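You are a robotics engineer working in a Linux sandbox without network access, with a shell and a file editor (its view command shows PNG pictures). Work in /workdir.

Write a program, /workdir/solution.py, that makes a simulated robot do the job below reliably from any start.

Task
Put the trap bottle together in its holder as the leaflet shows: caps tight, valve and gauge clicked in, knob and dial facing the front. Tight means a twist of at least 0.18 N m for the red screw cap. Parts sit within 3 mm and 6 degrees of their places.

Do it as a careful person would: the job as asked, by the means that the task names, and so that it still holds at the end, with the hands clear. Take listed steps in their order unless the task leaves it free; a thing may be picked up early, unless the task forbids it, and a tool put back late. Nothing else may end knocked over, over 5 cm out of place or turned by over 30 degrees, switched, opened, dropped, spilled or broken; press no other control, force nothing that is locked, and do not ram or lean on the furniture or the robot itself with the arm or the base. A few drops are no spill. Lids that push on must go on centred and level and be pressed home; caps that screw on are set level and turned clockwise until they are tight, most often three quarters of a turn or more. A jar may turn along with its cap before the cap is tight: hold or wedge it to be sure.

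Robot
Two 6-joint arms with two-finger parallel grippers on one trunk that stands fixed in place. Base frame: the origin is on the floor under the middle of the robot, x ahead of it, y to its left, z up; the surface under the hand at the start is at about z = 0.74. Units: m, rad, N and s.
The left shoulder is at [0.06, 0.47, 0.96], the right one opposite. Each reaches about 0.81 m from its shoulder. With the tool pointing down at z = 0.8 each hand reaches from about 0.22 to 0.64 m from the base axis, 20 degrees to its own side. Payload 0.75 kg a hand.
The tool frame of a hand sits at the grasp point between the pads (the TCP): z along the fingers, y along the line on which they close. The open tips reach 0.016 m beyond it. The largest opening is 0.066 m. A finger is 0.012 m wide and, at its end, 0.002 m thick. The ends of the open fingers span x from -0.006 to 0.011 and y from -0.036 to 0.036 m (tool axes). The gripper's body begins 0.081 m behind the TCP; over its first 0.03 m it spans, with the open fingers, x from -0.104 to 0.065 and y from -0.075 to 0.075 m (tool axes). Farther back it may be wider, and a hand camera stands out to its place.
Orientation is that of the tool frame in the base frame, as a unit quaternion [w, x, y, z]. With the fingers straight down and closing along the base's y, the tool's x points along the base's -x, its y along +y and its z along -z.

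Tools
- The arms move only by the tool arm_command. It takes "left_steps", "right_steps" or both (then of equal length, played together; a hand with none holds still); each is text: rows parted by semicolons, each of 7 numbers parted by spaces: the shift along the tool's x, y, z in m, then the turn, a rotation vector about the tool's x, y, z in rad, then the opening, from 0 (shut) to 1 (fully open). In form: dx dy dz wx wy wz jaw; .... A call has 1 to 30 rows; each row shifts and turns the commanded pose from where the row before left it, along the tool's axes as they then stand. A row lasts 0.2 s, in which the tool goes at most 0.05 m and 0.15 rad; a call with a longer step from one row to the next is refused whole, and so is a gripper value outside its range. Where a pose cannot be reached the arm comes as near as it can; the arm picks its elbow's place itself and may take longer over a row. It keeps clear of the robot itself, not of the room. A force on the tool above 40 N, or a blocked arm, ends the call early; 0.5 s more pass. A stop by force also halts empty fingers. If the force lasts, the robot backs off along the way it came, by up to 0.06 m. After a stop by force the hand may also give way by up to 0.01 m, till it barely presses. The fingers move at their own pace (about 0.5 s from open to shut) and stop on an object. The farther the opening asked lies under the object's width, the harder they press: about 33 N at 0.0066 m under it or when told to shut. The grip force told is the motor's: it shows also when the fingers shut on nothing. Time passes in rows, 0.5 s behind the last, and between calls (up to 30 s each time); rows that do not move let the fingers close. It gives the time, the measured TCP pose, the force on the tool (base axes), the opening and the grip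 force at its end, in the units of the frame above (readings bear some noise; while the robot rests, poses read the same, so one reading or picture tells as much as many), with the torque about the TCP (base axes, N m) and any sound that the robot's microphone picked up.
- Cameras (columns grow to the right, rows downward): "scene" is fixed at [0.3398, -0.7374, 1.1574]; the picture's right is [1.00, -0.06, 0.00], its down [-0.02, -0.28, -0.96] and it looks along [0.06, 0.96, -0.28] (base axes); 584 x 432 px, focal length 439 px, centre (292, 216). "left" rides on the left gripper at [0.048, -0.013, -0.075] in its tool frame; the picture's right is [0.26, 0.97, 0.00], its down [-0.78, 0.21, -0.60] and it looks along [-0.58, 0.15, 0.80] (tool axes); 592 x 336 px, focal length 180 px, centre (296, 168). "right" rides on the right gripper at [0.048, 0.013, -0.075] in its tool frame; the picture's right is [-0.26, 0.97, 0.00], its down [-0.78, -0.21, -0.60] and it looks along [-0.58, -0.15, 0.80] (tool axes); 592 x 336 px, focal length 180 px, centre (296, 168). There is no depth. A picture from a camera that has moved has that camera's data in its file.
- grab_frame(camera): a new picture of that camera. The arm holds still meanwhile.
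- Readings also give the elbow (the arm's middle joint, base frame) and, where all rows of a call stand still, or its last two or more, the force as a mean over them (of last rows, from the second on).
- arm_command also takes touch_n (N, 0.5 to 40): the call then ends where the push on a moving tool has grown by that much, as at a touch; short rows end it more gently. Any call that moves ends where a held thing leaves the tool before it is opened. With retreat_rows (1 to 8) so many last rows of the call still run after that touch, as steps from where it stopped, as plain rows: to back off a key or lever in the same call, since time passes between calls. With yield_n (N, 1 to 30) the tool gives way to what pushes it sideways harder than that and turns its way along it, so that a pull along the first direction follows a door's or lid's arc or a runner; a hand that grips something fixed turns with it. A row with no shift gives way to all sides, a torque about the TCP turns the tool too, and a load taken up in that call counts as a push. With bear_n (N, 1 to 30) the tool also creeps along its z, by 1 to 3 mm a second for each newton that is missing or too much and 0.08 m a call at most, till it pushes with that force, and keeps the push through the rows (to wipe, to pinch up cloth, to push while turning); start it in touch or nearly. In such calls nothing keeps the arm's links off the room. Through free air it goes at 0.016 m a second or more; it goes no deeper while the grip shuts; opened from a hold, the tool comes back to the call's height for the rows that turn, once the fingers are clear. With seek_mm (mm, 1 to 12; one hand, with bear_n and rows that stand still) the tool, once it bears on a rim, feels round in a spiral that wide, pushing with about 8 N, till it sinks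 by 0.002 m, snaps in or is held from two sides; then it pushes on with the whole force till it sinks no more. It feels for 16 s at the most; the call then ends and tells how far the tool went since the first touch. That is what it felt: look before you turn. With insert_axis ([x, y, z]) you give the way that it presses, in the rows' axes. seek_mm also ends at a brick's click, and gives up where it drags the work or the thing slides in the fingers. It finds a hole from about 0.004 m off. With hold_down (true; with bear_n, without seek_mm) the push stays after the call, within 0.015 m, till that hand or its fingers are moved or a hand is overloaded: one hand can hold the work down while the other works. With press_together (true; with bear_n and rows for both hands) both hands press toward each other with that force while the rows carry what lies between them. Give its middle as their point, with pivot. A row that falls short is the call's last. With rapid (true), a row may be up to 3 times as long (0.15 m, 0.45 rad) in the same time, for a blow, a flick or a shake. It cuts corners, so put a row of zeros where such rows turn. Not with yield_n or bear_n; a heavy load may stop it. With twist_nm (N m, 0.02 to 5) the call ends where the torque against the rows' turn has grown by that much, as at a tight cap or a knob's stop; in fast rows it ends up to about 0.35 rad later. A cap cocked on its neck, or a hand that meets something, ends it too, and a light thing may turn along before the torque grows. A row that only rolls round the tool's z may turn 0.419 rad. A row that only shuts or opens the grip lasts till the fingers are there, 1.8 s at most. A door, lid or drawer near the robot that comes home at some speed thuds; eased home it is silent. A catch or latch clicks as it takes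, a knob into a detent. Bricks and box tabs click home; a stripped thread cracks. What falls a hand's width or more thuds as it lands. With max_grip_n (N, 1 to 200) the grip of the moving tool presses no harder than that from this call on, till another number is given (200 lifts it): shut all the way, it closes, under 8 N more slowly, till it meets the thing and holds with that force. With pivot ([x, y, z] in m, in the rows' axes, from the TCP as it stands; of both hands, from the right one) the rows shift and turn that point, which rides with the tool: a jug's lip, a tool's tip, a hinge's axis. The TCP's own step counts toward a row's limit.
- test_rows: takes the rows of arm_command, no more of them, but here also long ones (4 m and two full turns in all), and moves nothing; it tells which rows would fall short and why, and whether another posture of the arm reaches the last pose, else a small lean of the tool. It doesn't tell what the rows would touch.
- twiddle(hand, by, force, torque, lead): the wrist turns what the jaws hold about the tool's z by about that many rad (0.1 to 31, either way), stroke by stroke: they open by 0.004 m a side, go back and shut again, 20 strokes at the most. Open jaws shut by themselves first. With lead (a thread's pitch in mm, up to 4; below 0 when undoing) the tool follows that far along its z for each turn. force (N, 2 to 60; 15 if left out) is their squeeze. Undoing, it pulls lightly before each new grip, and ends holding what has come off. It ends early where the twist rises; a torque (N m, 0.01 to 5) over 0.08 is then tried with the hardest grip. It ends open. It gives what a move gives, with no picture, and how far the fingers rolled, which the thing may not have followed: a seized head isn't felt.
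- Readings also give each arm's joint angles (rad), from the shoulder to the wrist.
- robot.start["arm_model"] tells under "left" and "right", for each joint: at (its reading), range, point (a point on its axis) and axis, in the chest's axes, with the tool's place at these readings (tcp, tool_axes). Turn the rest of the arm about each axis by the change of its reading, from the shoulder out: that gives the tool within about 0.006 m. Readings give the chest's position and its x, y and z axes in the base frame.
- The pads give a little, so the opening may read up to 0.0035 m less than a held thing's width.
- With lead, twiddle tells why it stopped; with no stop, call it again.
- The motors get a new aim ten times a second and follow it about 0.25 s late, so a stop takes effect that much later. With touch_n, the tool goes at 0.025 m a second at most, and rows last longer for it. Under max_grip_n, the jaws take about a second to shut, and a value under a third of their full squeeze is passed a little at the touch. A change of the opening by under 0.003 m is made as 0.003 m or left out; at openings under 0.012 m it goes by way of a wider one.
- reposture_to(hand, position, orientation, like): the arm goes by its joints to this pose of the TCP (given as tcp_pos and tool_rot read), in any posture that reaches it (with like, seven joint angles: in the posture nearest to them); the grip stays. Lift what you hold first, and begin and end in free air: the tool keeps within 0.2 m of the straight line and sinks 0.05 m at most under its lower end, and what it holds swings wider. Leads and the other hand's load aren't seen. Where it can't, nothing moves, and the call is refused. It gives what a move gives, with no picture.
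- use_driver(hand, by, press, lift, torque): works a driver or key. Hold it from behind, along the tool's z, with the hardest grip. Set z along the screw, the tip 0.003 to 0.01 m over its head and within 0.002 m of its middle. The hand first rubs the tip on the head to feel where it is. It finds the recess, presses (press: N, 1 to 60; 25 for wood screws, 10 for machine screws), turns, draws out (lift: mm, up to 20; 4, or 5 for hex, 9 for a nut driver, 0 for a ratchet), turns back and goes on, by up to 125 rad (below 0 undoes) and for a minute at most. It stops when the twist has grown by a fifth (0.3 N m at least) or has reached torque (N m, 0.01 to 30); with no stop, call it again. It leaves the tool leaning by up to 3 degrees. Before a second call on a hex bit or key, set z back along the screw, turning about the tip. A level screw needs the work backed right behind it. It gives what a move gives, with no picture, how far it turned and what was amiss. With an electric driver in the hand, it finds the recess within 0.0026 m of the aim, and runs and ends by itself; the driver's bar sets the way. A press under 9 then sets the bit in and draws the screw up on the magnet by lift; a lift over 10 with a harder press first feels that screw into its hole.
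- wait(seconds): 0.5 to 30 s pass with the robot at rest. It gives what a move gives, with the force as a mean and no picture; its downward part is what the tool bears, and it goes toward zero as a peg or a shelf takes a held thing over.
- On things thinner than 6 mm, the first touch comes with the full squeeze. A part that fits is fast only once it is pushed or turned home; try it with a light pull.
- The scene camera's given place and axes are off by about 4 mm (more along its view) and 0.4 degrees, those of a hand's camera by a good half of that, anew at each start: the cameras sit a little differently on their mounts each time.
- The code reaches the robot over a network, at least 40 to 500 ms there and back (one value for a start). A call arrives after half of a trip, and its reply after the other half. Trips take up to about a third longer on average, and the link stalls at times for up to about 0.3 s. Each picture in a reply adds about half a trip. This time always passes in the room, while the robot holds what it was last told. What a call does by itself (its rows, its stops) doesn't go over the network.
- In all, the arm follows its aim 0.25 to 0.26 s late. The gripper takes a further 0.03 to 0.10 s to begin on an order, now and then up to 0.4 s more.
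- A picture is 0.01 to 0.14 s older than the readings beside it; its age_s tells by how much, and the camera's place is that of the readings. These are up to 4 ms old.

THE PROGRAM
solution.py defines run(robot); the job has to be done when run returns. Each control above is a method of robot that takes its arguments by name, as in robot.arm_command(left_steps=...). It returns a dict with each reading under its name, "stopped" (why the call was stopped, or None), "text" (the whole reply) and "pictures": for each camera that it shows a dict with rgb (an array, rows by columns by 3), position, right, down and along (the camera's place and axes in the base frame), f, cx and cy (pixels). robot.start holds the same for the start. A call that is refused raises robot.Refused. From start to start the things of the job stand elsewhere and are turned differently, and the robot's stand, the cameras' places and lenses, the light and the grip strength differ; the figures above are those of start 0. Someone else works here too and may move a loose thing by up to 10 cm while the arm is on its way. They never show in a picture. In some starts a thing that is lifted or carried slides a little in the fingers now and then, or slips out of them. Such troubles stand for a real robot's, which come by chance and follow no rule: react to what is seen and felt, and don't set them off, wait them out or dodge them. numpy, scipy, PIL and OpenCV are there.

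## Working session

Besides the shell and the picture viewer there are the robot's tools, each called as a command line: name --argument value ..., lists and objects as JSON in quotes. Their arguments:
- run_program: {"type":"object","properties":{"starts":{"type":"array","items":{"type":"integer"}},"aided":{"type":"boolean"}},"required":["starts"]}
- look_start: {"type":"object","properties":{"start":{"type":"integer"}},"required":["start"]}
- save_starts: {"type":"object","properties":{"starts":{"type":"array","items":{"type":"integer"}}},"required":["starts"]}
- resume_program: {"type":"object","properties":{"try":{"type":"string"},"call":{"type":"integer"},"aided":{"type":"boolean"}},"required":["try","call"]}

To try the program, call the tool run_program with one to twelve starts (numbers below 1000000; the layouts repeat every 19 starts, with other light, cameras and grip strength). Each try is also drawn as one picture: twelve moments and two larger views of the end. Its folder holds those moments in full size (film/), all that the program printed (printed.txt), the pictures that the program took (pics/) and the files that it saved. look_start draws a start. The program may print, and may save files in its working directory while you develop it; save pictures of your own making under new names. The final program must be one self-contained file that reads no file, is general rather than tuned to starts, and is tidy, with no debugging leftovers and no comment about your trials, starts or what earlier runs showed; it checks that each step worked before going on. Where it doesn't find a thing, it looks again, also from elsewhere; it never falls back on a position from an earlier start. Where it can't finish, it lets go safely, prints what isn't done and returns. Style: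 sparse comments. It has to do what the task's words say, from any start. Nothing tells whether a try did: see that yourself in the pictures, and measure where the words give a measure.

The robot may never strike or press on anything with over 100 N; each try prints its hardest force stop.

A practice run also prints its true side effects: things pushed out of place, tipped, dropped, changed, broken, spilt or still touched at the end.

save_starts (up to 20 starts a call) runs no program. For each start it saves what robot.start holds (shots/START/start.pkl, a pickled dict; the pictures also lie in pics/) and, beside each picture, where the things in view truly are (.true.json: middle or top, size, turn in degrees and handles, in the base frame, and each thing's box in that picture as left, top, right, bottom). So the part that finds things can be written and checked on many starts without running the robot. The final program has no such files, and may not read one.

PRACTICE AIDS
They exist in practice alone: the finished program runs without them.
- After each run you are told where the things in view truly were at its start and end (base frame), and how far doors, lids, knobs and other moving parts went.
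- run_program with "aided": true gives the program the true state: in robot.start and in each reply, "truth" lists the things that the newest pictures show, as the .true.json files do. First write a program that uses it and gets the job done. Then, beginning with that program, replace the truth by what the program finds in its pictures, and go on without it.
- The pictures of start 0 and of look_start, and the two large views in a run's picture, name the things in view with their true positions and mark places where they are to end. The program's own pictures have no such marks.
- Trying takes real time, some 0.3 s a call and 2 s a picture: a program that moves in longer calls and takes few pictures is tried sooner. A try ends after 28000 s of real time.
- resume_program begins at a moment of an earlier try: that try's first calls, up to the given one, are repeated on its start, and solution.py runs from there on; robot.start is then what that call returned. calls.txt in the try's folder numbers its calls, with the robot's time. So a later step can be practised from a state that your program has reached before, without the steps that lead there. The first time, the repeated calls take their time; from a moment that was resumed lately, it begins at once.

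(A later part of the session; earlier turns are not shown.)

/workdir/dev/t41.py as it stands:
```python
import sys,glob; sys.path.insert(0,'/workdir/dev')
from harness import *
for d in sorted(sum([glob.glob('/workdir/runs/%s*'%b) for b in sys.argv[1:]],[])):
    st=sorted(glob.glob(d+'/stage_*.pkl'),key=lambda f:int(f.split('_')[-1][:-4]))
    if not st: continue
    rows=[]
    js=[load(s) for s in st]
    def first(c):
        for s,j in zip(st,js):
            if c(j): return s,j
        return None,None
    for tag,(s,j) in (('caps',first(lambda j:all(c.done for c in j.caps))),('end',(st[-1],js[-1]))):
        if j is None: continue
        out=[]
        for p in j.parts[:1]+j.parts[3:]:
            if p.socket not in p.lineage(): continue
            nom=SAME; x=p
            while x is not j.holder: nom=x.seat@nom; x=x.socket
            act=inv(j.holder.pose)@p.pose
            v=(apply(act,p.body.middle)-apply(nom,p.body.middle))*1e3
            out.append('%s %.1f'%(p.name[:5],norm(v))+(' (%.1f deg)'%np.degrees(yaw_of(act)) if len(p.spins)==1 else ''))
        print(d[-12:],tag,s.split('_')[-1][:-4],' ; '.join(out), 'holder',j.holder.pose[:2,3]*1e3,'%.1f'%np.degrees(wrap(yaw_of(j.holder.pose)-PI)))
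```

run_program --starts '[173,174,175,176,177,178,179,181,184,186,188,196]' --aided true

```text
start 173: the program ran to its end; ended at 930 s after 571 calls; force stops 0; side effects: none; picture: runs/046_start173/film.png
truly, at the start (base frame, m): three-neck bottle middle [0.599, -0.196, 0.81], turned 170.0 degrees; long dip tube middle [0.516, 0.19, 0.833], turned -85.0 degrees; short outlet tube middle [0.521, 0.139, 0.876], turned -85.0 degrees; red screw cap middle [0.404, 0.186, 0.749], turned -126.0 degrees; red screw cap middle [0.36, 0.005, 0.749], turned -18.0 degrees; vent valve middle [0.337, -0.096, 0.782], turned -87.0 degrees; vacuum gauge middle [0.348, -0.161, 0.789], turned -87.0 degrees; fitting block middle [0.347, -0.131, 0.753], turned -87.0 degrees; yellow vial middle [0.51, 0.715, 0.774], turned -90.0 degrees; blue vial middle [0.562, 0.715, 0.774], turned -90.0 degrees; vial block middle [0.588, 0.715, 0.749], turned -90.0 degrees; tap block middle [0.588, 0.65, 0.749], turned -90.0 degrees; red vial middle [0.614, 0.715, 0.774], turned -90.0 degrees; cartridge block middle [0.588, 0.585, 0.749], turned -90.0 degrees; valve part block middle [0.498, 0.9, 0.749], turned -90.0 degrees; orange lead middle [0.409, -0.402, 0.743]
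truly, at the end (base frame, m): three-neck bottle middle [0.519, -0.011, 0.816], turned -91.0 degrees; long dip tube middle [0.532, 0.026, 0.847], turned -46.0 degrees; red screw cap middle [0.532, 0.025, 0.883], turned 108.0 degrees; vent valve middle [0.524, -0.012, 0.88], turned -88.0 degrees; orange lead middle [0.409, -0.592, 0.743]; orange lead middle [0.409, -0.497, 0.743]; orange lead middle [0.409, -0.402, 0.743]; orange plug middle [0.501, -0.569, 0.746], turned 90.0 degrees; orange plug middle [0.501, -0.521, 0.746], turned 90.0 degrees; orange plug middle [0.501, -0.616, 0.746], turned 90.0 degrees; yellow vial middle [0.51, 0.715, 0.774], turned -90.0 degrees; orange plug middle [0.501, -0.474, 0.746], turned 90.0 degrees; orange plug middle [0.501, -0.426, 0.746], turned 90.0 degrees; cartridge block middle [0.588, 0.585, 0.749], turned -90.0 degrees; blue vial middle [0.562, 0.715, 0.774], turned -90.0 degrees; orange plug middle [0.501, -0.379, 0.746], turned 90.0 degrees
49 101s TROUBLE the right arm was stopped: stopped in row 10 (right hand): the held thing left the tool; the commanded pose is now
done bottle 75
done long tube 45
done short tube 64
done left cap 109
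done right cap 106
done valve 47
done gauge 60
squared 22 -3.9 -> -0.7 [-0.4  1.7]

start 174: the program ran to its end; ended at 935 s after 537 calls; force stops 0; side effects: none; picture: runs/046_start174/film.png
truly, at the start (base frame, m): three-neck bottle middle [0.504, -0.19, 0.81], turned 75.0 degrees; long dip tube middle [0.568, 0.136, 0.833], turned -67.0 degrees; short outlet tube middle [0.588, 0.088, 0.876], turned -67.0 degrees; red screw cap middle [0.477, 0.236, 0.749], turned 33.0 degrees; red screw cap middle [0.374, 0.08, 0.749], turned -108.0 degrees; vent valve middle [0.31, -0.123, 0.782], turned -91.0 degrees; vacuum gauge middle [0.316, -0.188, 0.789], turned -91.0 degrees; fitting block middle [0.317, -0.158, 0.753], turned -91.0 degrees; orange lead middle [0.359, -0.352, 0.743]; orange plug middle [0.451, -0.329, 0.746], turned 90.0 degrees; tube stand middle [0.578, 0.112, 0.806], turned -67.0 degrees; orange plug middle [0.451, -0.376, 0.746], turned 90.0 degrees; orange plug middle [0.451, -0.424, 0.746], turned 90.0 degrees; orange lead middle [0.359, -0.447, 0.743]; orange plug middle [0.451, -0.471, 0.746], turned 90.0 degrees; orange plug middle [0.451, -0.519, 0.746], turned 90.0 degrees
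truly, at the end (base frame, m): three-neck bottle middle [0.468, 0.039, 0.816], turned -91.0 degrees; long dip tube middle [0.482, 0.076, 0.847], turned -90.0 degrees; short outlet tube middle [0.481, 0.002, 0.89], turned -90.0 degrees; vent valve middle [0.473, 0.038, 0.88], turned -90.0 degrees; vacuum gauge middle [0.481, 0.038, 0.936], turned -91.0 degrees; orange lead middle [0.359, -0.542, 0.743]; orange lead middle [0.359, -0.447, 0.743]; orange plug middle [0.451, -0.566, 0.746], turned 90.0 degrees; orange plug middle [0.451, -0.519, 0.746], turned 90.0 degrees; orange plug middle [0.451, -0.471, 0.746], turned 90.0 degrees; orange plug middle [0.451, -0.424, 0.746], turned 90.0 degrees; orange lead middle [0.359, -0.352, 0.743]; orange plug middle [0.451, -0.376, 0.746], turned 90.0 degrees; yellow vial middle [0.46, 0.765, 0.774], turned -90.0 degrees; cartridge block middle [0.538, 0.635, 0.749], turned -90.0 degrees; orange plug middle [0.451, -0.329, 0.746], turned 90.0 degrees
done bottle 67
done long tube 47
done short tube 43
done left cap 102
done right cap 105
done valve 39
done gauge 71
squared 20 -2.5 -> -0.8 [0. 1.]

start 175: the program ran to its end; ended at 949 s after 489 calls; force stops 0; side effects: none; picture: runs/046_start175/film.png
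truly, at the start (base frame, m): three-neck bottle middle [0.586, -0.018, 0.81], turned 53.0 degrees; long dip tube middle [0.632, 0.323, 0.833], turned -114.0 degrees; short outlet tube middle [0.611, 0.275, 0.876], turned -114.0 degrees; red screw cap middle [0.436, 0.422, 0.749], turned -99.0 degrees; red screw cap middle [0.467, 0.324, 0.749], turned -103.0 degrees; vent valve middle [0.376, 0.096, 0.782], turned -106.0 degrees; vacuum gauge middle [0.366, 0.031, 0.789], turned -106.0 degrees; fitting block middle [0.374, 0.06, 0.753], turned -106.0 degrees; orange lead middle [0.409, -0.202, 0.743]; orange plug middle [0.501, -0.179, 0.746], turned 90.0 degrees; orange plug middle [0.501, -0.225, 0.746], turned 90.0 degrees; orange lead middle [0.409, -0.297, 0.743]; orange plug middle [0.501, -0.274, 0.746], turned 90.0 degrees; orange plug middle [0.501, -0.32, 0.746], turned 90.0 degrees; orange lead middle [0.409, -0.392, 0.743]; orange plug middle [0.501, -0.369, 0.746], turned 90.0 degrees
truly, at the end (base frame, m): three-neck bottle middle [0.518, 0.189, 0.816], turned -91.0 degrees; long dip tube middle [0.532, 0.226, 0.847], turned -63.0 degrees; short outlet tube middle [0.531, 0.152, 0.89], turned -100.0 degrees; red screw cap middle [0.532, 0.226, 0.883], turned 95.0 degrees; red screw cap middle [0.531, 0.152, 0.883], turned -161.0 degrees; vent valve middle [0.523, 0.189, 0.88], turned -91.0 degrees; vacuum gauge middle [0.531, 0.188, 0.936], turned -88.0 degrees; orange lead middle [0.409, -0.392, 0.743]; orange plug middle [0.501, -0.415, 0.746], turned 90.0 degrees; orange plug middle [0.501, -0.369, 0.746], turned 90.0 degrees; orange lead middle [0.409, -0.297, 0.743]; orange plug middle [0.501, -0.32, 0.746], turned 90.0 degrees; new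 diaphragm middle [0.437, -0.86, 0.758], turned -90.0 degrees; orange plug middle [0.501, -0.274, 0.746], turned 90.0 degrees
done bottle 59
done long tube 48
done short tube 34
done left cap 93
done right cap 111
done valve 48
done gauge 38
squared 15 -2.8 -> -0.7 [0.5 1.2]

start 176: the program ran to its end; ended at 882 s after 519 calls; force stops 0; side effects: none; picture: runs/046_start176/film.png
truly, at the start (base frame, m): three-neck bottle middle [0.484, -0.227, 0.81], turned -2.0 degrees; long dip tube middle [0.571, 0.114, 0.833], turned -78.0 degrees; short outlet tube middle [0.582, 0.064, 0.876], turned -78.0 degrees; red screw cap middle [0.452, 0.202, 0.749], turned 38.0 degrees; red screw cap middle [0.349, 0.12, 0.749], turned -97.0 degrees; vent valve middle [0.291, -0.027, 0.782], turned -85.0 degrees; vacuum gauge middle [0.304, -0.091, 0.789], turned -85.0 degrees; fitting block middle [0.302, -0.061, 0.753], turned -85.0 degrees; tube stand middle [0.577, 0.089, 0.806], turned -78.0 degrees; orange lead middle [0.359, -0.352, 0.743]; orange plug middle [0.451, -0.329, 0.746], turned 90.0 degrees; orange plug middle [0.451, -0.376, 0.746], turned 90.0 degrees; orange plug middle [0.451, -0.424, 0.746], turned 90.0 degrees; orange lead middle [0.359, -0.447, 0.743]; orange plug middle [0.451, -0.471, 0.746], turned 90.0 degrees; orange plug middle [0.451, -0.519, 0.746], turned 90.0 degrees
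truly, at the end (base frame, m): three-neck bottle middle [0.469, 0.039, 0.816], turned -90.0 degrees; long dip tube middle [0.483, 0.076, 0.847], turned -90.0 degrees; short outlet tube middle [0.482, 0.002, 0.89], turned -91.0 degrees; red screw cap middle [0.483, 0.075, 0.883], turned -96.0 degrees; red screw cap middle [0.482, 0.001, 0.883], turned 161.0 degrees; vent valve middle [0.474, 0.039, 0.879], turned -92.0 degrees; vacuum gauge middle [0.482, 0.038, 0.936], turned -93.0 degrees; orange lead middle [0.359, -0.542, 0.743]; orange lead middle [0.359, -0.447, 0.743]; orange plug middle [0.451, -0.566, 0.746], turned 90.0 degrees; orange plug middle [0.451, -0.519, 0.746], turned 90.0 degrees; orange plug middle [0.451, -0.471, 0.746], turned 90.0 degrees; orange plug middle [0.451, -0.424, 0.746], turned 90.0 degrees; orange lead middle [0.359, -0.352, 0.743]; orange plug middle [0.451, -0.376, 0.746], turned 90.0 degrees; yellow vial middle [0.46, 0.765, 0.774], turned -90.0 degrees
58 122s TROUBLE the bottle is not where it was
done bottle 78
done long tube 45
done left cap 102
done right cap 104
done valve 40
done gauge 45
squared 17 -4.8 -> 0.0 [-0.8  1.2]

start 177: the program ran to its end; ended at 969 s after 505 calls; force stops 0; side effects: none; picture: runs/046_start177/film.png
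truly, at the start (base frame, m): three-neck bottle middle [0.443, -0.209, 0.81], turned 14.0 degrees; long dip tube middle [0.54, 0.234, 0.833], turned -79.0 degrees; short outlet tube middle [0.549, 0.183, 0.876], turned -79.0 degrees; red screw cap middle [0.296, 0.211, 0.749], turned -158.0 degrees; red screw cap middle [0.382, 0.181, 0.749], turned -62.0 degrees; vent valve middle [0.361, 0.004, 0.782], turned -92.0 degrees; vacuum gauge middle [0.367, -0.061, 0.789], turned -92.0 degrees; yellow vial middle [0.46, 0.765, 0.774], turned -90.0 degrees; blue vial middle [0.512, 0.765, 0.774], turned -90.0 degrees; fitting block middle [0.368, -0.031, 0.753], turned -92.0 degrees; vial block middle [0.538, 0.765, 0.749], turned -90.0 degrees; tap block middle [0.538, 0.7, 0.749], turned -90.0 degrees; red vial middle [0.564, 0.765, 0.774], turned -90.0 degrees; cartridge block middle [0.538, 0.635, 0.749], turned -90.0 degrees; valve part block middle [0.448, 0.95, 0.749], turned -90.0 degrees; orange lead middle [0.359, -0.352, 0.743]
truly, at the end (base frame, m): three-neck bottle middle [0.468, 0.039, 0.816], turned -91.0 degrees; long dip tube middle [0.482, 0.076, 0.847], turned -61.0 degrees; short outlet tube middle [0.481, 0.002, 0.89], turned -62.0 degrees; red screw cap middle [0.482, 0.076, 0.883], turned 86.0 degrees; red screw cap middle [0.481, 0.002, 0.883], turned -7.0 degrees; vent valve middle [0.474, 0.039, 0.88], turned -91.0 degrees; vacuum gauge middle [0.482, 0.038, 0.936], turned -91.0 degrees; orange lead middle [0.359, -0.542, 0.743]; orange lead middle [0.359, -0.447, 0.743]; orange plug middle [0.451, -0.565, 0.746], turned 90.0 degrees; orange plug middle [0.451, -0.519, 0.746], turned 90.0 degrees; orange plug middle [0.451, -0.47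, 0.746], turned 90.0 degrees; orange plug middle [0.451, -0.424, 0.746], turned 90.0 degrees; orange lead middle [0.359, -0.352, 0.743]; yellow vial middle [0.46, 0.765, 0.774], turned -90.0 degrees; orange plug middle [0.451, -0.375, 0.746], turned 90.0 degrees
done bottle 58
done long tube 50
done short tube 46
done left cap 97
done right cap 108
done valve 40
done gauge 45
squared 15 -2.7 -> 0.5 [0.2 0.4]

start 178: the program ran to its end; ended at 953 s after 590 calls; force stops 0; side effects: none; picture: runs/046_start178/film.png
truly, at the start (base frame, m): three-neck bottle middle [0.444, -0.173, 0.81], turned 2.0 degrees; long dip tube middle [0.597, 0.236, 0.833], turned -103.0 degrees; short outlet tube middle [0.585, 0.185, 0.876], turned -103.0 degrees; red screw cap middle [0.325, 0.256, 0.749], turned -63.0 degrees; red screw cap middle [0.347, 0.109, 0.749], turned -165.0 degrees; vent valve middle [0.312, -0.119, 0.782], turned -102.0 degrees; vacuum gauge middle [0.306, -0.184, 0.789], turned -102.0 degrees; fitting block middle [0.312, -0.155, 0.753], turned -102.0 degrees; orange lead middle [0.359, -0.352, 0.743]; orange plug middle [0.451, -0.329, 0.746], turned 90.0 degrees; tube stand middle [0.591, 0.21, 0.806], turned -103.0 degrees; orange plug middle [0.451, -0.376, 0.746], turned 90.0 degrees
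truly, at the end (base frame, m): three-neck bottle middle [0.47, 0.041, 0.816], turned -92.0 degrees; long dip tube middle [0.484, 0.078, 0.847], turned -90.0 degrees; short outlet tube middle [0.482, 0.004, 0.89], turned -91.0 degrees; red screw cap middle [0.484, 0.078, 0.883], turned 166.0 degrees; red screw cap middle [0.482, 0.004, 0.883], turned 109.0 degrees; vent valve middle [0.475, 0.041, 0.88], turned -95.0 degrees; vacuum gauge middle [0.482, 0.041, 0.936], turned -93.0 degrees; orange lead middle [0.359, -0.542, 0.743]; orange lead middle [0.359, -0.447, 0.743]; orange plug middle [0.451, -0.566, 0.746], turned 90.0 degrees; orange plug middle [0.451, -0.519, 0.746], turned 90.0 degrees; orange plug middle [0.451, -0.471, 0.746], turned 90.0 degrees; orange plug middle [0.451, -0.424, 0.746], turned 90.0 degrees; yellow vial middle [0.46, 0.765, 0.774], turned -90.0 degrees; cartridge block middle [0.538, 0.635, 0.749], turned -90.0 degrees; orange lead middle [0.359, -0.352, 0.743]
done bottle 57
done long tube 72
done short tube 37
done left cap 114
done right cap 97
done valve 109
done gauge 44
squared 17 -1.4 -> -0.8 [-1.3 -0.8]

start 179: the program ran to its end; ended at 1072 s after 574 calls; force stops 0; side effects: none; picture: runs/046_start179/film.png
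truly, at the start (base frame, m): three-neck bottle middle [0.492, -0.156, 0.81], turned 124.0 degrees; long dip tube middle [0.514, 0.255, 0.833], turned -63.0 degrees; short outlet tube middle [0.537, 0.209, 0.876], turned -63.0 degrees; red screw cap middle [0.403, 0.237, 0.749], turned -87.0 degrees; red screw cap middle [0.341, -0.011, 0.749], turned -113.0 degrees; vent valve middle [0.34, -0.143, 0.782], turned -102.0 degrees; vacuum gauge middle [0.334, -0.208, 0.789], turned -102.0 degrees; tube stand middle [0.526, 0.232, 0.806], turned -63.0 degrees; fitting block middle [0.34, -0.179, 0.753], turned -102.0 degrees; orange lead middle [0.359, -0.352, 0.743]; orange plug middle [0.451, -0.329, 0.746], turned 90.0 degrees; orange plug middle [0.451, -0.375, 0.746], turned 90.0 degrees
truly, at the end (base frame, m): three-neck bottle middle [0.469, 0.039, 0.816], turned -91.0 degrees; long dip tube middle [0.482, 0.076, 0.847], turned -45.0 degrees; short outlet tube middle [0.482, 0.002, 0.89], turned -31.0 degrees; red screw cap middle [0.482, 0.076, 0.883], turned -93.0 degrees; red screw cap middle [0.482, 0.002, 0.883], turned -10.0 degrees; vent valve middle [0.474, 0.04, 0.88], turned -94.0 degrees; vacuum gauge middle [0.482, 0.04, 0.936], turned -93.0 degrees; orange lead middle [0.359, -0.542, 0.743]; orange lead middle [0.359, -0.447, 0.743]; orange plug middle [0.451, -0.565, 0.746], turned 90.0 degrees; orange plug middle [0.451, -0.519, 0.746], turned 90.0 degrees; orange plug middle [0.451, -0.47, 0.746], turned 90.0 degrees; orange plug middle [0.451, -0.424, 0.746], turned 90.0 degrees; cartridge block middle [0.538, 0.635, 0.749], turned -90.0 degrees; yellow vial middle [0.46, 0.765, 0.774], turned -90.0 degrees; orange lead middle [0.359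, -0.352, 0.743]
done bottle 40
done long tube 46
done short tube 43
done left cap 103
done right cap 116
done valve 66
done gauge 76
squared 41 -2.5 -> -0.7 [-0.7  1.3]

start 181: the program ran to its end; ended at 898 s after 523 calls; force stops 0; side effects: none; picture: runs/046_start181/film.png
truly, at the start (base frame, m): three-neck bottle middle [0.461, -0.201, 0.81], turned 83.0 degrees; long dip tube middle [0.504, 0.153, 0.833], turned -107.0 degrees; short outlet tube middle [0.489, 0.103, 0.876], turned -107.0 degrees; red screw cap middle [0.347, 0.17, 0.749], turned -111.0 degrees; red screw cap middle [0.35, -0.017, 0.749], turned -177.0 degrees; vent valve middle [0.306, -0.135, 0.782], turned -72.0 degrees; vacuum gauge middle [0.334, -0.194, 0.789], turned -72.0 degrees; yellow vial middle [0.46, 0.665, 0.774], turned -90.0 degrees; blue vial middle [0.512, 0.665, 0.774], turned -90.0 degrees; red vial middle [0.564, 0.665, 0.774], turned -90.0 degrees; vial block middle [0.538, 0.665, 0.749], turned -90.0 degrees; tap block middle [0.538, 0.6, 0.749], turned -90.0 degrees; valve part block middle [0.448, 0.85, 0.749], turned -90.0 degrees; cartridge block middle [0.538, 0.535, 0.749], turned -90.0 degrees; green vial middle [0.616, 0.665, 0.774], turned -90.0 degrees; fitting block middle [0.325, -0.166, 0.753], turned -72.0 degrees
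truly, at the end (base frame, m): three-neck bottle middle [0.469, -0.061, 0.816], turned -90.0 degrees; long dip tube middle [0.482, -0.024, 0.847], turned -31.0 degrees; short outlet tube middle [0.482, -0.098, 0.89], turned -90.0 degrees; red screw cap middle [0.482, -0.024, 0.883], turned 145.0 degrees; red screw cap middle [0.482, -0.098, 0.883], turned -14.0 degrees; vent valve middle [0.474, -0.062, 0.88], turned -87.0 degrees; vacuum gauge middle [0.481, -0.061, 0.936], turned -89.0 degrees; orange lead middle [0.359, -0.547, 0.743]; yellow vial middle [0.46, 0.665, 0.774], turned -90.0 degrees; orange lead middle [0.359, -0.642, 0.743]; orange lead middle [0.359, -0.452, 0.743]; orange plug middle [0.451, -0.57, 0.746], turned 90.0 degrees; orange plug middle [0.451, -0.524, 0.746], turned 90.0 degrees; orange plug middle [0.451, -0.619, 0.746], turned 90.0 degrees; orange plug middle [0.451, -0.475, 0.746], turned 90.0 degrees; blue vial middle [0.512, 0.665, 0.774], turned -90.0 degrees
done bottle 41
done long tube 48
done short tube 38
done left cap 133
done right cap 116
done valve 45
done gauge 46
squared 13 -3.8 -> 0.4 [-0.7  1.3]

start 184: the program ran to its end; ended at 1046 s after 566 calls; force stops 1, the hardest at 41 N; side effects: none; picture: runs/046_start184/film.png
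truly, at the start (base frame, m): three-neck bottle middle [0.538, -0.173, 0.81], turned -86.0 degrees; long dip tube middle [0.542, 0.208, 0.833], turned -71.0 degrees; short outlet tube middle [0.559, 0.158, 0.876], turned -71.0 degrees; red screw cap middle [0.336, 0.24, 0.749], turned -69.0 degrees; red screw cap middle [0.388, 0.161, 0.749], turned -86.0 degrees; vent valve middle [0.35, 0.02, 0.782], turned -91.0 degrees; vacuum gauge middle [0.357, -0.045, 0.789], turned -91.0 degrees; tube stand middle [0.551, 0.183, 0.806], turned -71.0 degrees; fitting block middle [0.357, -0.015, 0.753], turned -91.0 degrees; orange lead middle [0.359, -0.352, 0.743]; orange plug middle [0.451, -0.329, 0.746], turned 90.0 degrees
truly, at the end (base frame, m): three-neck bottle middle [0.468, 0.038, 0.816], turned -90.0 degrees; long dip tube middle [0.482, 0.075, 0.847], turned -76.0 degrees; short outlet tube middle [0.482, 0.001, 0.89], turned -61.0 degrees; red screw cap middle [0.482, 0.075, 0.883], turned -59.0 degrees; red screw cap middle [0.482, 0.001, 0.883], turned 23.0 degrees; vent valve middle [0.474, 0.039, 0.88], turned -92.0 degrees; vacuum gauge middle [0.482, 0.039, 0.936], turned -93.0 degrees; orange lead middle [0.359, -0.542, 0.743]; orange lead middle [0.359, -0.447, 0.743]; orange plug middle [0.451, -0.519, 0.746], turned 90.0 degrees; orange plug middle [0.451, -0.566, 0.746], turned 90.0 degrees; orange plug middle [0.451, -0.471, 0.746], turned 90.0 degrees; orange plug middle [0.451, -0.424, 0.746], turned 90.0 degrees; orange lead middle [0.359, -0.352, 0.743]; yellow vial middle [0.46, 0.765, 0.774], turned -90.0 degrees; cartridge block middle [0.538, 0.635, 0.749], turned -90.0 degrees
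done bottle 39
done long tube 44
done short tube 49
done left cap 135
310 579s TROUBLE the right cap is not where it was
342 655s TROUBLE the left arm was stopped: stopped in row 1 (left hand): the force on the tool passed its limit at 41 N (the readi
done right cap 137
done valve 36
done gauge 47
squared 33 -3.3 -> -0.1 [-0.2  1.3]

start 186: the program ran to its end; ended at 810 s after 510 calls; force stops 0; side effects: none; picture: runs/046_start186/film.png
truly, at the start (base frame, m): three-neck bottle middle [0.488, -0.181, 0.81], turned 0.0 degrees; long dip tube middle [0.464, 0.235, 0.833], turned -97.0 degrees; short outlet tube middle [0.457, 0.183, 0.876], turned -97.0 degrees; red screw cap middle [0.342, 0.247, 0.749], turned -90.0 degrees; red screw cap middle [0.392, 0.111, 0.749], turned 95.0 degrees; vent valve middle [0.33, -0.145, 0.782], turned -101.0 degrees; vacuum gauge middle [0.325, -0.211, 0.789], turned -101.0 degrees; fitting block middle [0.331, -0.181, 0.753], turned -101.0 degrees; orange lead middle [0.359, -0.352, 0.743]; orange plug middle [0.451, -0.329, 0.746], turned 90.0 degrees; tube stand middle [0.461, 0.209, 0.806], turned -97.0 degrees; orange plug middle [0.451, -0.376, 0.746], turned 90.0 degrees; orange plug middle [0.451, -0.424, 0.746], turned 90.0 degrees; orange lead middle [0.359, -0.447, 0.743]; orange plug middle [0.451, -0.471, 0.746], turned 90.0 degrees
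truly, at the end (base frame, m): three-neck bottle middle [0.468, 0.039, 0.816], turned -91.0 degrees; long dip tube middle [0.482, 0.075, 0.847], turned -47.0 degrees; short outlet tube middle [0.481, 0.002, 0.89], turned -47.0 degrees; red screw cap middle [0.482, 0.075, 0.883], turned 118.0 degrees; red screw cap middle [0.481, 0.001, 0.883], turned -166.0 degrees; vent valve middle [0.474, 0.038, 0.88], turned -91.0 degrees; vacuum gauge middle [0.482, 0.038, 0.936], turned -93.0 degrees; orange lead middle [0.359, -0.542, 0.743]; orange lead middle [0.359, -0.447, 0.743]; orange plug middle [0.451, -0.566, 0.746], turned 90.0 degrees; orange plug middle [0.451, -0.519, 0.746], turned 90.0 degrees; orange plug middle [0.451, -0.471, 0.746], turned 90.0 degrees; orange plug middle [0.451, -0.424, 0.746], turned 90.0 degrees; orange lead middle [0.359, -0.352, 0.743]; orange plug middle [0.451, -0.376, 0.746], turned 90.0 degrees; yellow vial middle [0.46, 0.765, 0.774], turned -90.0 degrees
done bottle 72
done long tube 41
done short tube 54
done left cap 102
done right cap 95
done valve 43
done gauge 40
squared 20 -2.4 -> -0.8 [-0.   1.5]

start 188: the program ran to its end; ended at 813 s after 527 calls; force stops 0; side effects: none; picture: runs/046_start188/film.png
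truly, at the start (base frame, m): three-neck bottle middle [0.467, -0.207, 0.81], turned 2.0 degrees; long dip tube middle [0.564, 0.26, 0.833], turned -65.0 degrees; short outlet tube middle [0.586, 0.213, 0.876], turned -65.0 degrees; red screw cap middle [0.424, 0.28, 0.749], turned 26.0 degrees; red screw cap middle [0.363, 0.206, 0.749], turned -39.0 degrees; vent valve middle [0.352, -0.011, 0.782], turned -120.0 degrees; vacuum gauge middle [0.326, -0.072, 0.789], turned -120.0 degrees; fitting block middle [0.341, -0.046, 0.753], turned -120.0 degrees; yellow vial middle [0.46, 0.765, 0.774], turned -90.0 degrees; blue vial middle [0.512, 0.765, 0.774], turned -90.0 degrees; orange lead middle [0.359, -0.352, 0.743]; leaflet middle [0.669, -0.06, 0.873], turned -89.0 degrees; red vial middle [0.564, 0.765, 0.774], turned -90.0 degrees; vial block middle [0.538, 0.765, 0.749], turned -90.0 degrees; tap block middle [0.538, 0.7, 0.749], turned -90.0 degrees; cartridge block middle [0.538, 0.635, 0.749], turned -90.0 degrees
truly, at the end (base frame, m): three-neck bottle middle [0.469, 0.039, 0.816], turned -91.0 degrees; long dip tube middle [0.483, 0.076, 0.847], turned -61.0 degrees; orange lead middle [0.359, -0.542, 0.743]; orange lead middle [0.359, -0.447, 0.743]; orange plug middle [0.451, -0.566, 0.746], turned 90.0 degrees; orange plug middle [0.451, -0.519, 0.746], turned 90.0 degrees; orange plug middle [0.451, -0.471, 0.746], turned 90.0 degrees; orange plug middle [0.451, -0.424, 0.746], turned 90.0 degrees; orange lead middle [0.359, -0.352, 0.743]; orange plug middle [0.451, -0.376, 0.746], turned 90.0 degrees; yellow vial middle [0.46, 0.765, 0.774], turned -90.0 degrees; cartridge block middle [0.538, 0.635, 0.749], turned -90.0 degrees; orange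 plug middle [0.451, -0.329, 0.746], turned 90.0 degrees; blue vial middle [0.512, 0.765, 0.774], turned -90.0 degrees; tap block middle [0.538, 0.7, 0.749], turned -90.0 degrees; vial block middle [0.538, 0.765, 0.749], turned -90.0 degrees
done bottle 68
done long tube 42
done short tube 39
done left cap 110
done right cap 105
done valve 38
done gauge 60
squared 19 -3.9 -> -0.2 [-0.6  0.7]

start 196: the program ran to its end; ended at 925 s after 517 calls; force stops 0; side effects: none; picture: runs/046_start196/film.png
truly, at the start (base frame, m): three-neck bottle middle [0.443, -0.209, 0.81], turned 14.0 degrees; long dip tube middle [0.54, 0.234, 0.833], turned -79.0 degrees; short outlet tube middle [0.549, 0.183, 0.876], turned -79.0 degrees; red screw cap middle [0.296, 0.211, 0.749], turned -158.0 degrees; red screw cap middle [0.382, 0.181, 0.749], turned -62.0 degrees; vent valve middle [0.361, 0.004, 0.782], turned -92.0 degrees; vacuum gauge middle [0.367, -0.061, 0.789], turned -92.0 degrees; fitting block middle [0.368, -0.031, 0.753], turned -92.0 degrees; yellow vial middle [0.46, 0.765, 0.774], turned -90.0 degrees; orange lead middle [0.359, -0.352, 0.743]; orange plug middle [0.451, -0.329, 0.746], turned 90.0 degrees; blue vial middle [0.512, 0.765, 0.774], turned -90.0 degrees; orange plug middle [0.451, -0.375, 0.746], turned 90.0 degrees; red vial middle [0.564, 0.765, 0.774], turned -90.0 degrees; vial block middle [0.538, 0.765, 0.749], turned -90.0 degrees; tap block middle [0.538, 0.7, 0.749], turned -90.0 degrees
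truly, at the end (base frame, m): three-neck bottle middle [0.468, 0.038, 0.816], turned -89.0 degrees; long dip tube middle [0.481, 0.076, 0.847], turned -59.0 degrees; short outlet tube middle [0.482, 0.002, 0.89], turned -60.0 degrees; red screw cap middle [0.481, 0.076, 0.883], turned 72.0 degrees; red screw cap middle [0.482, 0.002, 0.883], turned -5.0 degrees; vent valve middle [0.473, 0.039, 0.88], turned -90.0 degrees; vacuum gauge middle [0.48, 0.039, 0.936], turned -91.0 degrees; orange lead middle [0.359, -0.542, 0.743]; orange lead middle [0.359, -0.447, 0.743]; orange plug middle [0.451, -0.565, 0.746], turned 90.0 degrees; orange plug middle [0.451, -0.519, 0.746], turned 90.0 degrees; orange plug middle [0.451, -0.47, 0.746], turned 90.0 degrees; orange plug middle [0.451, -0.424, 0.746], turned 90.0 degrees; orange lead middle [0.359, -0.352, 0.743]; orange plug middle [0.451, -0.375, 0.746], turned 90.0 degrees; yellow vial middle [0.46, 0.765, 0.774], turned -90.0 degrees
done bottle 53
done long tube 44
done short tube 39
done left cap 106
done right cap 117
done valve 41
done gauge 52
squared 19 -3.1 -> 0.4 [0.5 1.3]
```

```bash
cd /workdir; cat solution.py | head -5; echo ---184; awk '$1>=296 && $1<=400' runs/046_start184/log.txt | grep -v "twist" | cut -c1-230 | head -50; grep -n "\[34[0-9] " runs/046_start184/log.txt | cut -c1-300
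```

```text
import sys; sys.path.insert(0,'/workdir/dev')
from harness import *
def run(robot): full(robot)
---184
   305 570s locate left cap [[0.64, 213.92]] change [-1.   0.9 -0.3 -9.7 -7.9  0. ] off [-1.   0.9 -0.3 -9.7 -7.9  0. ]
   305 570s DONE left cap
   305 570s plan [('left', 'lean 30', 'bottle', 'tilt 0')]
   308 577s confirm right cap like 0.70 own 0.70 moved [-0.4 -0.2  0.  -0.   0.   0. ]
   310 579s confirm right cap like -0.00 own -0.00 moved [ 0.  0.  0.  0.  0. -0.]
   310 579s TROUBLE the right cap is not where it was
   332 634s find right cap [0.71, 0.53, 0.25, 0.11, 0.39, 0.03]
   332 634s plan [('left', 'lean 38', 'bottle', 'tilt 0')]
   336 647s confirm right cap like 0.70 own 0.70 moved [ 1.  -0.2  0.   0.  -0.   0. ]
   338 649s confirm right cap like 0.69 own 0.69 moved [ 0.5 -0.1  0.  -0.  -0.  -0. ]
   342 655s TROUBLE the left arm was stopped: stopped in row 1 (left hand): the force on the tool passed its limit at 41 N (the readings are from after the stop); the commanded pose is now the measured one
   347 662s plan [('left', 'lean 30', 'bottle', 'tilt 0')]
   350 664s confirm right cap like 0.70 own 0.70 moved [-0.8 -0.1  0.  -0.  -0.  -0. ]
   352 667s confirm right cap like 0.70 own 0.70 moved [ 0.2 -0.3  0.  -0.  -0.  -0. ]
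   358 675s inspect right cap like 0.61 gap 32.2 [0. 0. 0.]
   358 675s plan [('left', 'lean 30', 'bottle', 'tilt 0')]
   360 681s inspect right cap like 0.56 gap 32.2 [0. 0. 0.]
   367 691s locate right cap [[0.59, 293.51], [0.56, 129.44]] change [ -0.5  -0.5   0.3 -14.3   9.8  28.9] off [ -0.2   0.   58.4 -12.9   5.7  30.5]
   376 703s lower right cap settled 0.3 to 24.0 [ 0.6 -0.  26.3] [0.1 0.7 1.1]
   377 705s lower right cap settled 0.3 to 13.0 [ 0.9 -0.3 13.6] [-0.6 -0.2  2. ]
   379 707s lower right cap settled 0.6 to 7.0 [0.7 0.5 8.8] [-2.1  2.6  1. ]
   384 711s locate right cap [[0.69, 224.23], [0.65, 170.05]] change [-0.8  0.2 -0.8 -2.3  1.3 -0. ] off [-0.8  0.2  8.2 -2.3  1.3 -7.2]
   388 724s locate right cap [[0.68, 210.45]] change [-0.5  0.6 -0.2 -1.7 -2.7  0. ] off [-0.5  0.6  8.  -1.7 -2.7  0. ]
   390 726s locate right cap [[0.65, 244.12]] change [ 0.3  0.5  0.4 18.6 -2.   0.1] off [-0.3  1.1  8.4 16.9 -4.7  0.1]
153:      [342 655s] stopped in row 1 (left hand): the force on the tool passed its limit at 41 N (the readings are from after the stop); the commanded pose is now the measured one
```

```bash
cd /workdir; echo ---178; awk '/DONE right cap/{f=1} f' runs/046_start178/log.txt | cut -c1-200 | grep -v "lower\|inspect\|confirm\|plan" | head -90; echo ---179;  awk '/DONE gauge/{f=1} f' runs/046_start179/log.txt | cut -c1-200; python dev/t41.py 046 | grep end
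```

```text
---178
   415 700s DONE right cap
         truth valve: d[0.9 5.3 0.7] yaw -101/-102 tilt 0.4/0
         truth valve: d[0.6 5.  0.8] yaw -101/-102 tilt 0.3/0
         truth valve: d[ 0.3  6.4 -0.3] yaw -101/-102 tilt 0.3/1
== stage 431 after valve, clock 722, real 1350
   433 726s hunt valve [0.16, 0.54, 0.48, 0.33, 0.34, 0.48, 0.49, 0.46, 0.47, 0.25, 0.19] [ -0.8   1.  -18.8  -1.    8.8 -82.4]
         truth valve: d[-1.   8.  16.6] yaw -97/-100 tilt 1.2/0
== stage 434 after valve, clock 728, real 1364
         truth valve: d[-0.7  7.2  0.8] yaw -92/-95 tilt 0.2/1
   443 743s locate valve [[0.51, 386.18], [0.53, 281.85]] change [ -0.1   2.1   0.7  13.8   2.3 -65. ] off [ -0.2   0.9  24.1  10.3   2.4 -68.2]
         truth valve: d[-0.3  7.3  0.7] yaw -96/-100 tilt 0.6/1 | bottle: d[-1.   7.7  0.1] yaw -93/-94 tilt 0.1/0
   454 755s press 6 sunk 4.8 [-0.8  2.3  8.4] [-0.6  1.8  4.8]
   455 756s press 11 sunk 7.1 [-0.6  1.8  6.1] [ 0.2  1.2 12.9]
   460 760s locate valve [[0.6, 279.21], [0.55, 295.58]] change [ -0.2  -0.5   4.5  55.5   8.9 -40.8] off [ -0.2  -0.5   5.5  55.5   8.8 -44.9]
         truth valve: d[-0.4  7.5  0.1] yaw -95/-98 tilt 3.2/4 | bottle: d[-0.1  8.   0.3] yaw -93/-94 tilt 0.1/0
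== stage 460 after valve, clock 760, real 1453
   465 773s locate valve [[0.59, 253.65]] change [-0.2  0.1  0.1  3.5 -1.4  5.5] off [ -0.4  -0.4   5.5  59.    7.1 -39.5]
         truth valve: d[-0.5  7.3  0.1] yaw -95/-98 tilt 3.4/4
   467 775s locate valve [[0.55, 319.07]] change [ 0.2  0.   0.1  0.8 -1.8 18.7] off [ -0.2  -0.4   5.7  59.8   4.7 -20.9]
         truth valve: d[-0.7  7.8  0.4] yaw -94/-98 tilt 3.4/4
   477 793s press 6 sunk 0.4 [-0.2  2.4  5.3] [-6.4  5.9 10.3]
   478 794s press 11 sunk 1.1 [-0.2  1.1  4.6] [-2.9  1.8 15.4]
      [479 796s]  heard: snap
   479 796s press 16 sunk 5.4 [-0.3  1.   0.3] [-3.3  2.5 18.2]
   484 800s locate valve [[0.54, 292.8], [0.58, 356.53]] change [ -0.    0.5   0.1   2.3 -10.5 -71.1] off [ -0.    0.5   1.1   2.3 -10.5 -69.2]
         truth valve: d[-0.9  7.9 -0. ] yaw -95/-97 tilt 0.7/0 | bottle: d[-0.7  7.9  0.3] yaw -91/-92 tilt 0.1/0
== stage 484 after valve, clock 800, real 1530
   489 810s locate valve [[0.56, 249.63]] change [ 0.1  0.1 -0.4 -6.   2.4 19.7] off [  0.    0.6   0.7  -3.7  -7.9 -49.6]
         truth valve: d[-0.9  8.  -0.3] yaw -94/-97 tilt 0.6/0
   491 813s locate valve [[0.56, 309.27]] change [-0.5  0.2 -0.1 -3.2  8.4 16.4] off [ -0.5   0.8   0.7  -6.8   0.7 -33.2]
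         truth valve: d[-0.7  7.7 -0.4] yaw -93/-97 tilt 0.4/0
   498 828s press 6 sunk 0.5 [-0.2 -0.6  0.3] [ 1.   0.6 10.8]
   503 832s locate valve [[0.52, 250.24], [0.58, 383.14]] change [  0.    0.5  -0.1  -4.9  -4.1 -54.8] off [  0.    0.5   0.9  -4.9  -4.  -66.8]
         truth valve: d[-1.   7.8 -0.3] yaw -95/-95 tilt 0.4/0 | bottle: d[-0.6  7.9  0.3] yaw -91/-92 tilt 0.1/0
== stage 503 after valve, clock 832, real 1584
   508 842s locate valve [[0.59, 249.47]] change [ 0.   0.2 -0.2  3.  -2.2 23.9] off [  0.1   0.7   0.7  -2.   -6.3 -42.9]
         truth valve: d[-0.7  7.8 -0.5] yaw -93/-95 tilt 0.5/0
   510 844s locate valve [[0.55, 323.13]] change [-0.4 -0.2  0.2 -6.2  5.8 41.9] off [-0.3  0.5  1.  -8.2 -0.3 -1. ]
         truth valve: d[-0.6  7.6 -0.2] yaw -91/-95 tilt 0.5/0
   519 861s press 6 sunk 0.4 [-0.1 -0.8  0.7] [ 3.   0.  11.8]
   524 865s locate valve [[0.52, 246.8], [0.58, 380.95]] change [ -0.    0.7   0.   -5.4  -7.2 -77.7] off [ -0.    0.7   1.   -5.4  -7.2 -75.8]
         truth valve: d[-0.6  8.  -0.1] yaw -95/-95 tilt 0.6/1 | bottle: d[-0.3  8.2  0.3] yaw -91/-92 tilt 0.1/0
== stage 524 after valve, clock 865, real 1642
   524 865s DONE valve
         truth gauge: d[1.7 4.8 0.1] yaw -99/-102 tilt 0.5/0
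         truth gauge: d[2.  4.4 0.3] yaw -97/-102 tilt 0.7/0
         truth gauge: d[1.5 5.6 0. ] yaw -97/-98 tilt 1.1/2
== stage 539 after gauge, clock 888, real 1667
         truth gauge: d[-0.3  8.9 -0.3] yaw -92/-93 tilt 1.5/3
   547 900s locate gauge [[0.49, 262.25], [0.52, 213.46]] change [ 0.3  0.6 -0.6 18.3 -3.  -7.8] off [ 0.5 -0.9 17.4 20.4 -0.2 34. ]
         truth gauge: d[-0.6  8.4 -0. ] yaw -91/-93 tilt 1.4/3 | valve: d[-0.6  7.7  0.2] yaw -93/-95 tilt 0.9/1
   555 909s press 6 sunk 1.2 [-0.1 -0.1  0.9] [1.  0.6 9.2]
   556 910s press 11 sunk 1.8 [-0.5  0.3  0.2] [-2.6  1.2 13.6]
      [557 912s]  heard: snap
   557 912s press 16 sunk 2.9 [-0.8 -0.4 -0.8] [ 0.2 -0.4 17.4]
   558 913s straighten [ 0.9 -0.6  1. ] [-0.9 -0.1  2.3]
   563 917s straightened [-0.7 -0.9  0.9] [ 0.9 -1.6  4. ]
   568 921s locate gauge [[0.43, 246.82], [0.57, 262.08]] change [ 1.1 -0.  -1.  -2.5 -0.7 12.2] off [ 1.1  0.  -0.  -2.5 -0.8 46.1]
         truth gauge: d[-0.3  7.8  0.5] yaw -91/-93 tilt 0.3/1 | valve: d[-0.7  8.5  0.1] yaw -94/-95 tilt 0.2/1
== stage 568 after gauge, clock 921, real 1726
   568 921s DONE gauge
   568 921s pinch 23 0.0
   572 933s locate bottle [[0.32, 289.38]] change [-0.6 -0.3 -0.   0.   0.  -4.2] off [ -1.   -1.1  -0.   -0.   -0.  -29.1]
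         truth bottle: d[-0.7  8.2 -0. ] yaw -91/-92 tilt 0.1/0
   574 934s locate bottle [[0.28, 407.92]] change [-0.3  0.1  0.  -0.  -0.   8.2] off [ -1.4  -1.   -0.   -0.   -0.  -20.9]
         truth bottle: d[-0.6  7.5  0.3] yaw -91/-92 tilt 0.1/0
   582 943s pinched off 0.4 gap 23.8 [-1.4  0.6 -1.8] [ 2.2 -3.4 -1.5]
   585 946s locate bottle [[0.28, 378.96]] change [  0.    0.2  -0.   -0.    0.  -13.5] off [ -1.3  -0.8  -0.   -0.    0.  -13.5]
         truth bottle: d[-0.4  7.2  0.6] yaw -90/-92 tilt 0.1/0
== stage 585 after square, clock 946, real 1750
---179
   528 1002s DONE gauge
   528 1002s pinch 23 0.0
   532 1013s locate bottle [[0.35, 318.79]] change [-0.2  0.2 -0.   0.   0.   5.3] off [ -0.3   1.4  -0.   -0.   -0.  -37.9]
         truth bottle: d[-3.9  4.7  0.3] yaw -92/-92 tilt 0.1/0
   534 1016s locate bottle [[0.24, 443.73]] change [-0.1 -0.   0.   0.  -0.   4.5] off [ -0.5   1.4   0.   -0.   -0.  -33.4]
         truth bottle: d[-4.2  4.9  0.5] yaw -92/-92 tilt 0.1/0
   546 1032s pinched off 1.2 gap 23.8 [ 0.2  0.9 -1.2] [-1.4  2.8  1.3]
   549 1036s locate bottle [[0.24, 414.08]] change [ -0.1   0.1  -0.    0.   -0.  -21.6] off [ -0.6   1.5  -0.    0.   -0.  -21.6]
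         truth bottle: d[-4.2  4.7  0.6] yaw -91/-92 tilt 0.1/0
   549 1036s pinch 22 0.0
   552 1039s locate bottle [[0.32, 325.5]] change [  0.2   0.1  -0.   -0.    0.  -13.6] off [ -0.3   1.7  -0.   -0.    0.  -35.2]
         truth bottle: d[-4.4  4.6  0.6] yaw -92/-92 tilt 0.1/0
   554 1042s locate bottle [[0.25, 426.57]] change [-0.1 -0.3  0.   0.  -0.  10.5] off [ -0.5   1.4  -0.   -0.    0.  -24.7]
         truth bottle: d[-4.2  4.8  0.6] yaw -91/-92 tilt 0.1/0
   566 1059s pinched off 0.3 gap 23.8 [ 0.8 -0.4 -0.9] [-1.8  2.4  1.1]
   569 1062s locate bottle [[0.26, 404.01]] change [ -0.3  -0.1   0.   -0.   -0.  -11.4] off [ -0.7   1.3   0.   -0.   -0.  -11.4]
         truth bottle: d[-5.   4.7  0.7] yaw -90/-91 tilt 0.1/0
== stage 569 after square, clock 1062, real 1798
046_start173 end 566 bottl 1.6 (-0.7 deg) ; left  2.3 ; right 1.3 ; valve 2.2 (2.7 deg) ; gauge 1.4 (1.1 deg) holder [536.   -2.2] 0.5
046_start174 end 532 bottl 0.8 (-0.8 deg) ; left  2.1 ; right 1.3 ; valve 2.0 (0.3 deg) ; gauge 2.8 (-1.4 deg) holder [483.5  40. ] -0.2
046_start175 end 484 bottl 1.1 (-0.7 deg) ; left  2.0 ; right 1.7 ; valve 2.0 (-1.1 deg) ; gauge 2.5 (1.7 deg) holder [533.8 188.6] -0.2
046_start176 end 514 bottl 1.5 (0.0 deg) ; left  2.6 ; right 1.7 ; valve 1.8 (-1.0 deg) ; gauge 1.9 (-3.1 deg) holder [486.5  39.1] -0.5
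046_start177 end 497 bottl 0.5 (0.5 deg) ; left  1.2 ; right 0.5 ; valve 1.3 (-0.3 deg) ; gauge 1.7 (0.7 deg) holder [488.5  39.3] -0.1
046_start178 end 585 bottl 1.7 (-0.8 deg) ; left  1.5 ; right 1.3 ; valve 2.1 (-4.2 deg) ; gauge 1.4 (-2.0 deg) holder [481.8  47.3] 0.6
046_start179 end 569 bottl 1.4 (-0.7 deg) ; left  2.3 ; right 0.9 ; valve 1.0 (-2.9 deg) ; gauge 0.8 (-2.2 deg) holder [476.9  44.8] 0.2
046_start181 end 518 bottl 1.6 (0.4 deg) ; left  2.3 ; right 1.3 ; valve 1.9 (1.4 deg) ; gauge 2.1 (1.9 deg) holder [480.  -59.4] 0.0
046_start184 end 558 bottl 1.3 (-0.1 deg) ; left  2.3 ; right 1.2 ; valve 1.7 (-0.8 deg) ; gauge 1.6 (-2.4 deg) holder [483.6  38.2] -0.3
046_start186 end 505 bottl 1.3 (-0.8 deg) ; left  2.4 ; right 1.3 ; valve 1.9 (-0.2 deg) ; gauge 2.0 (-2.2 deg) holder [483.4  34.4] -0.6
046_start188 end 519 bottl 0.9 (-0.2 deg) ; left  2.2 ; right 1.1 ; valve 1.7 (-1.4 deg) ; gauge 1.8 (-1.6 deg) holder [479.1  35.1] -0.6
046_start196 end 509 bottl 1.5 (0.4 deg) ; left  2.3 ; right 1.0 ; valve 2.0 (-1.5 deg) ; gauge 2.4 (-0.3 deg) holder [488.   40.3] 0.3
```

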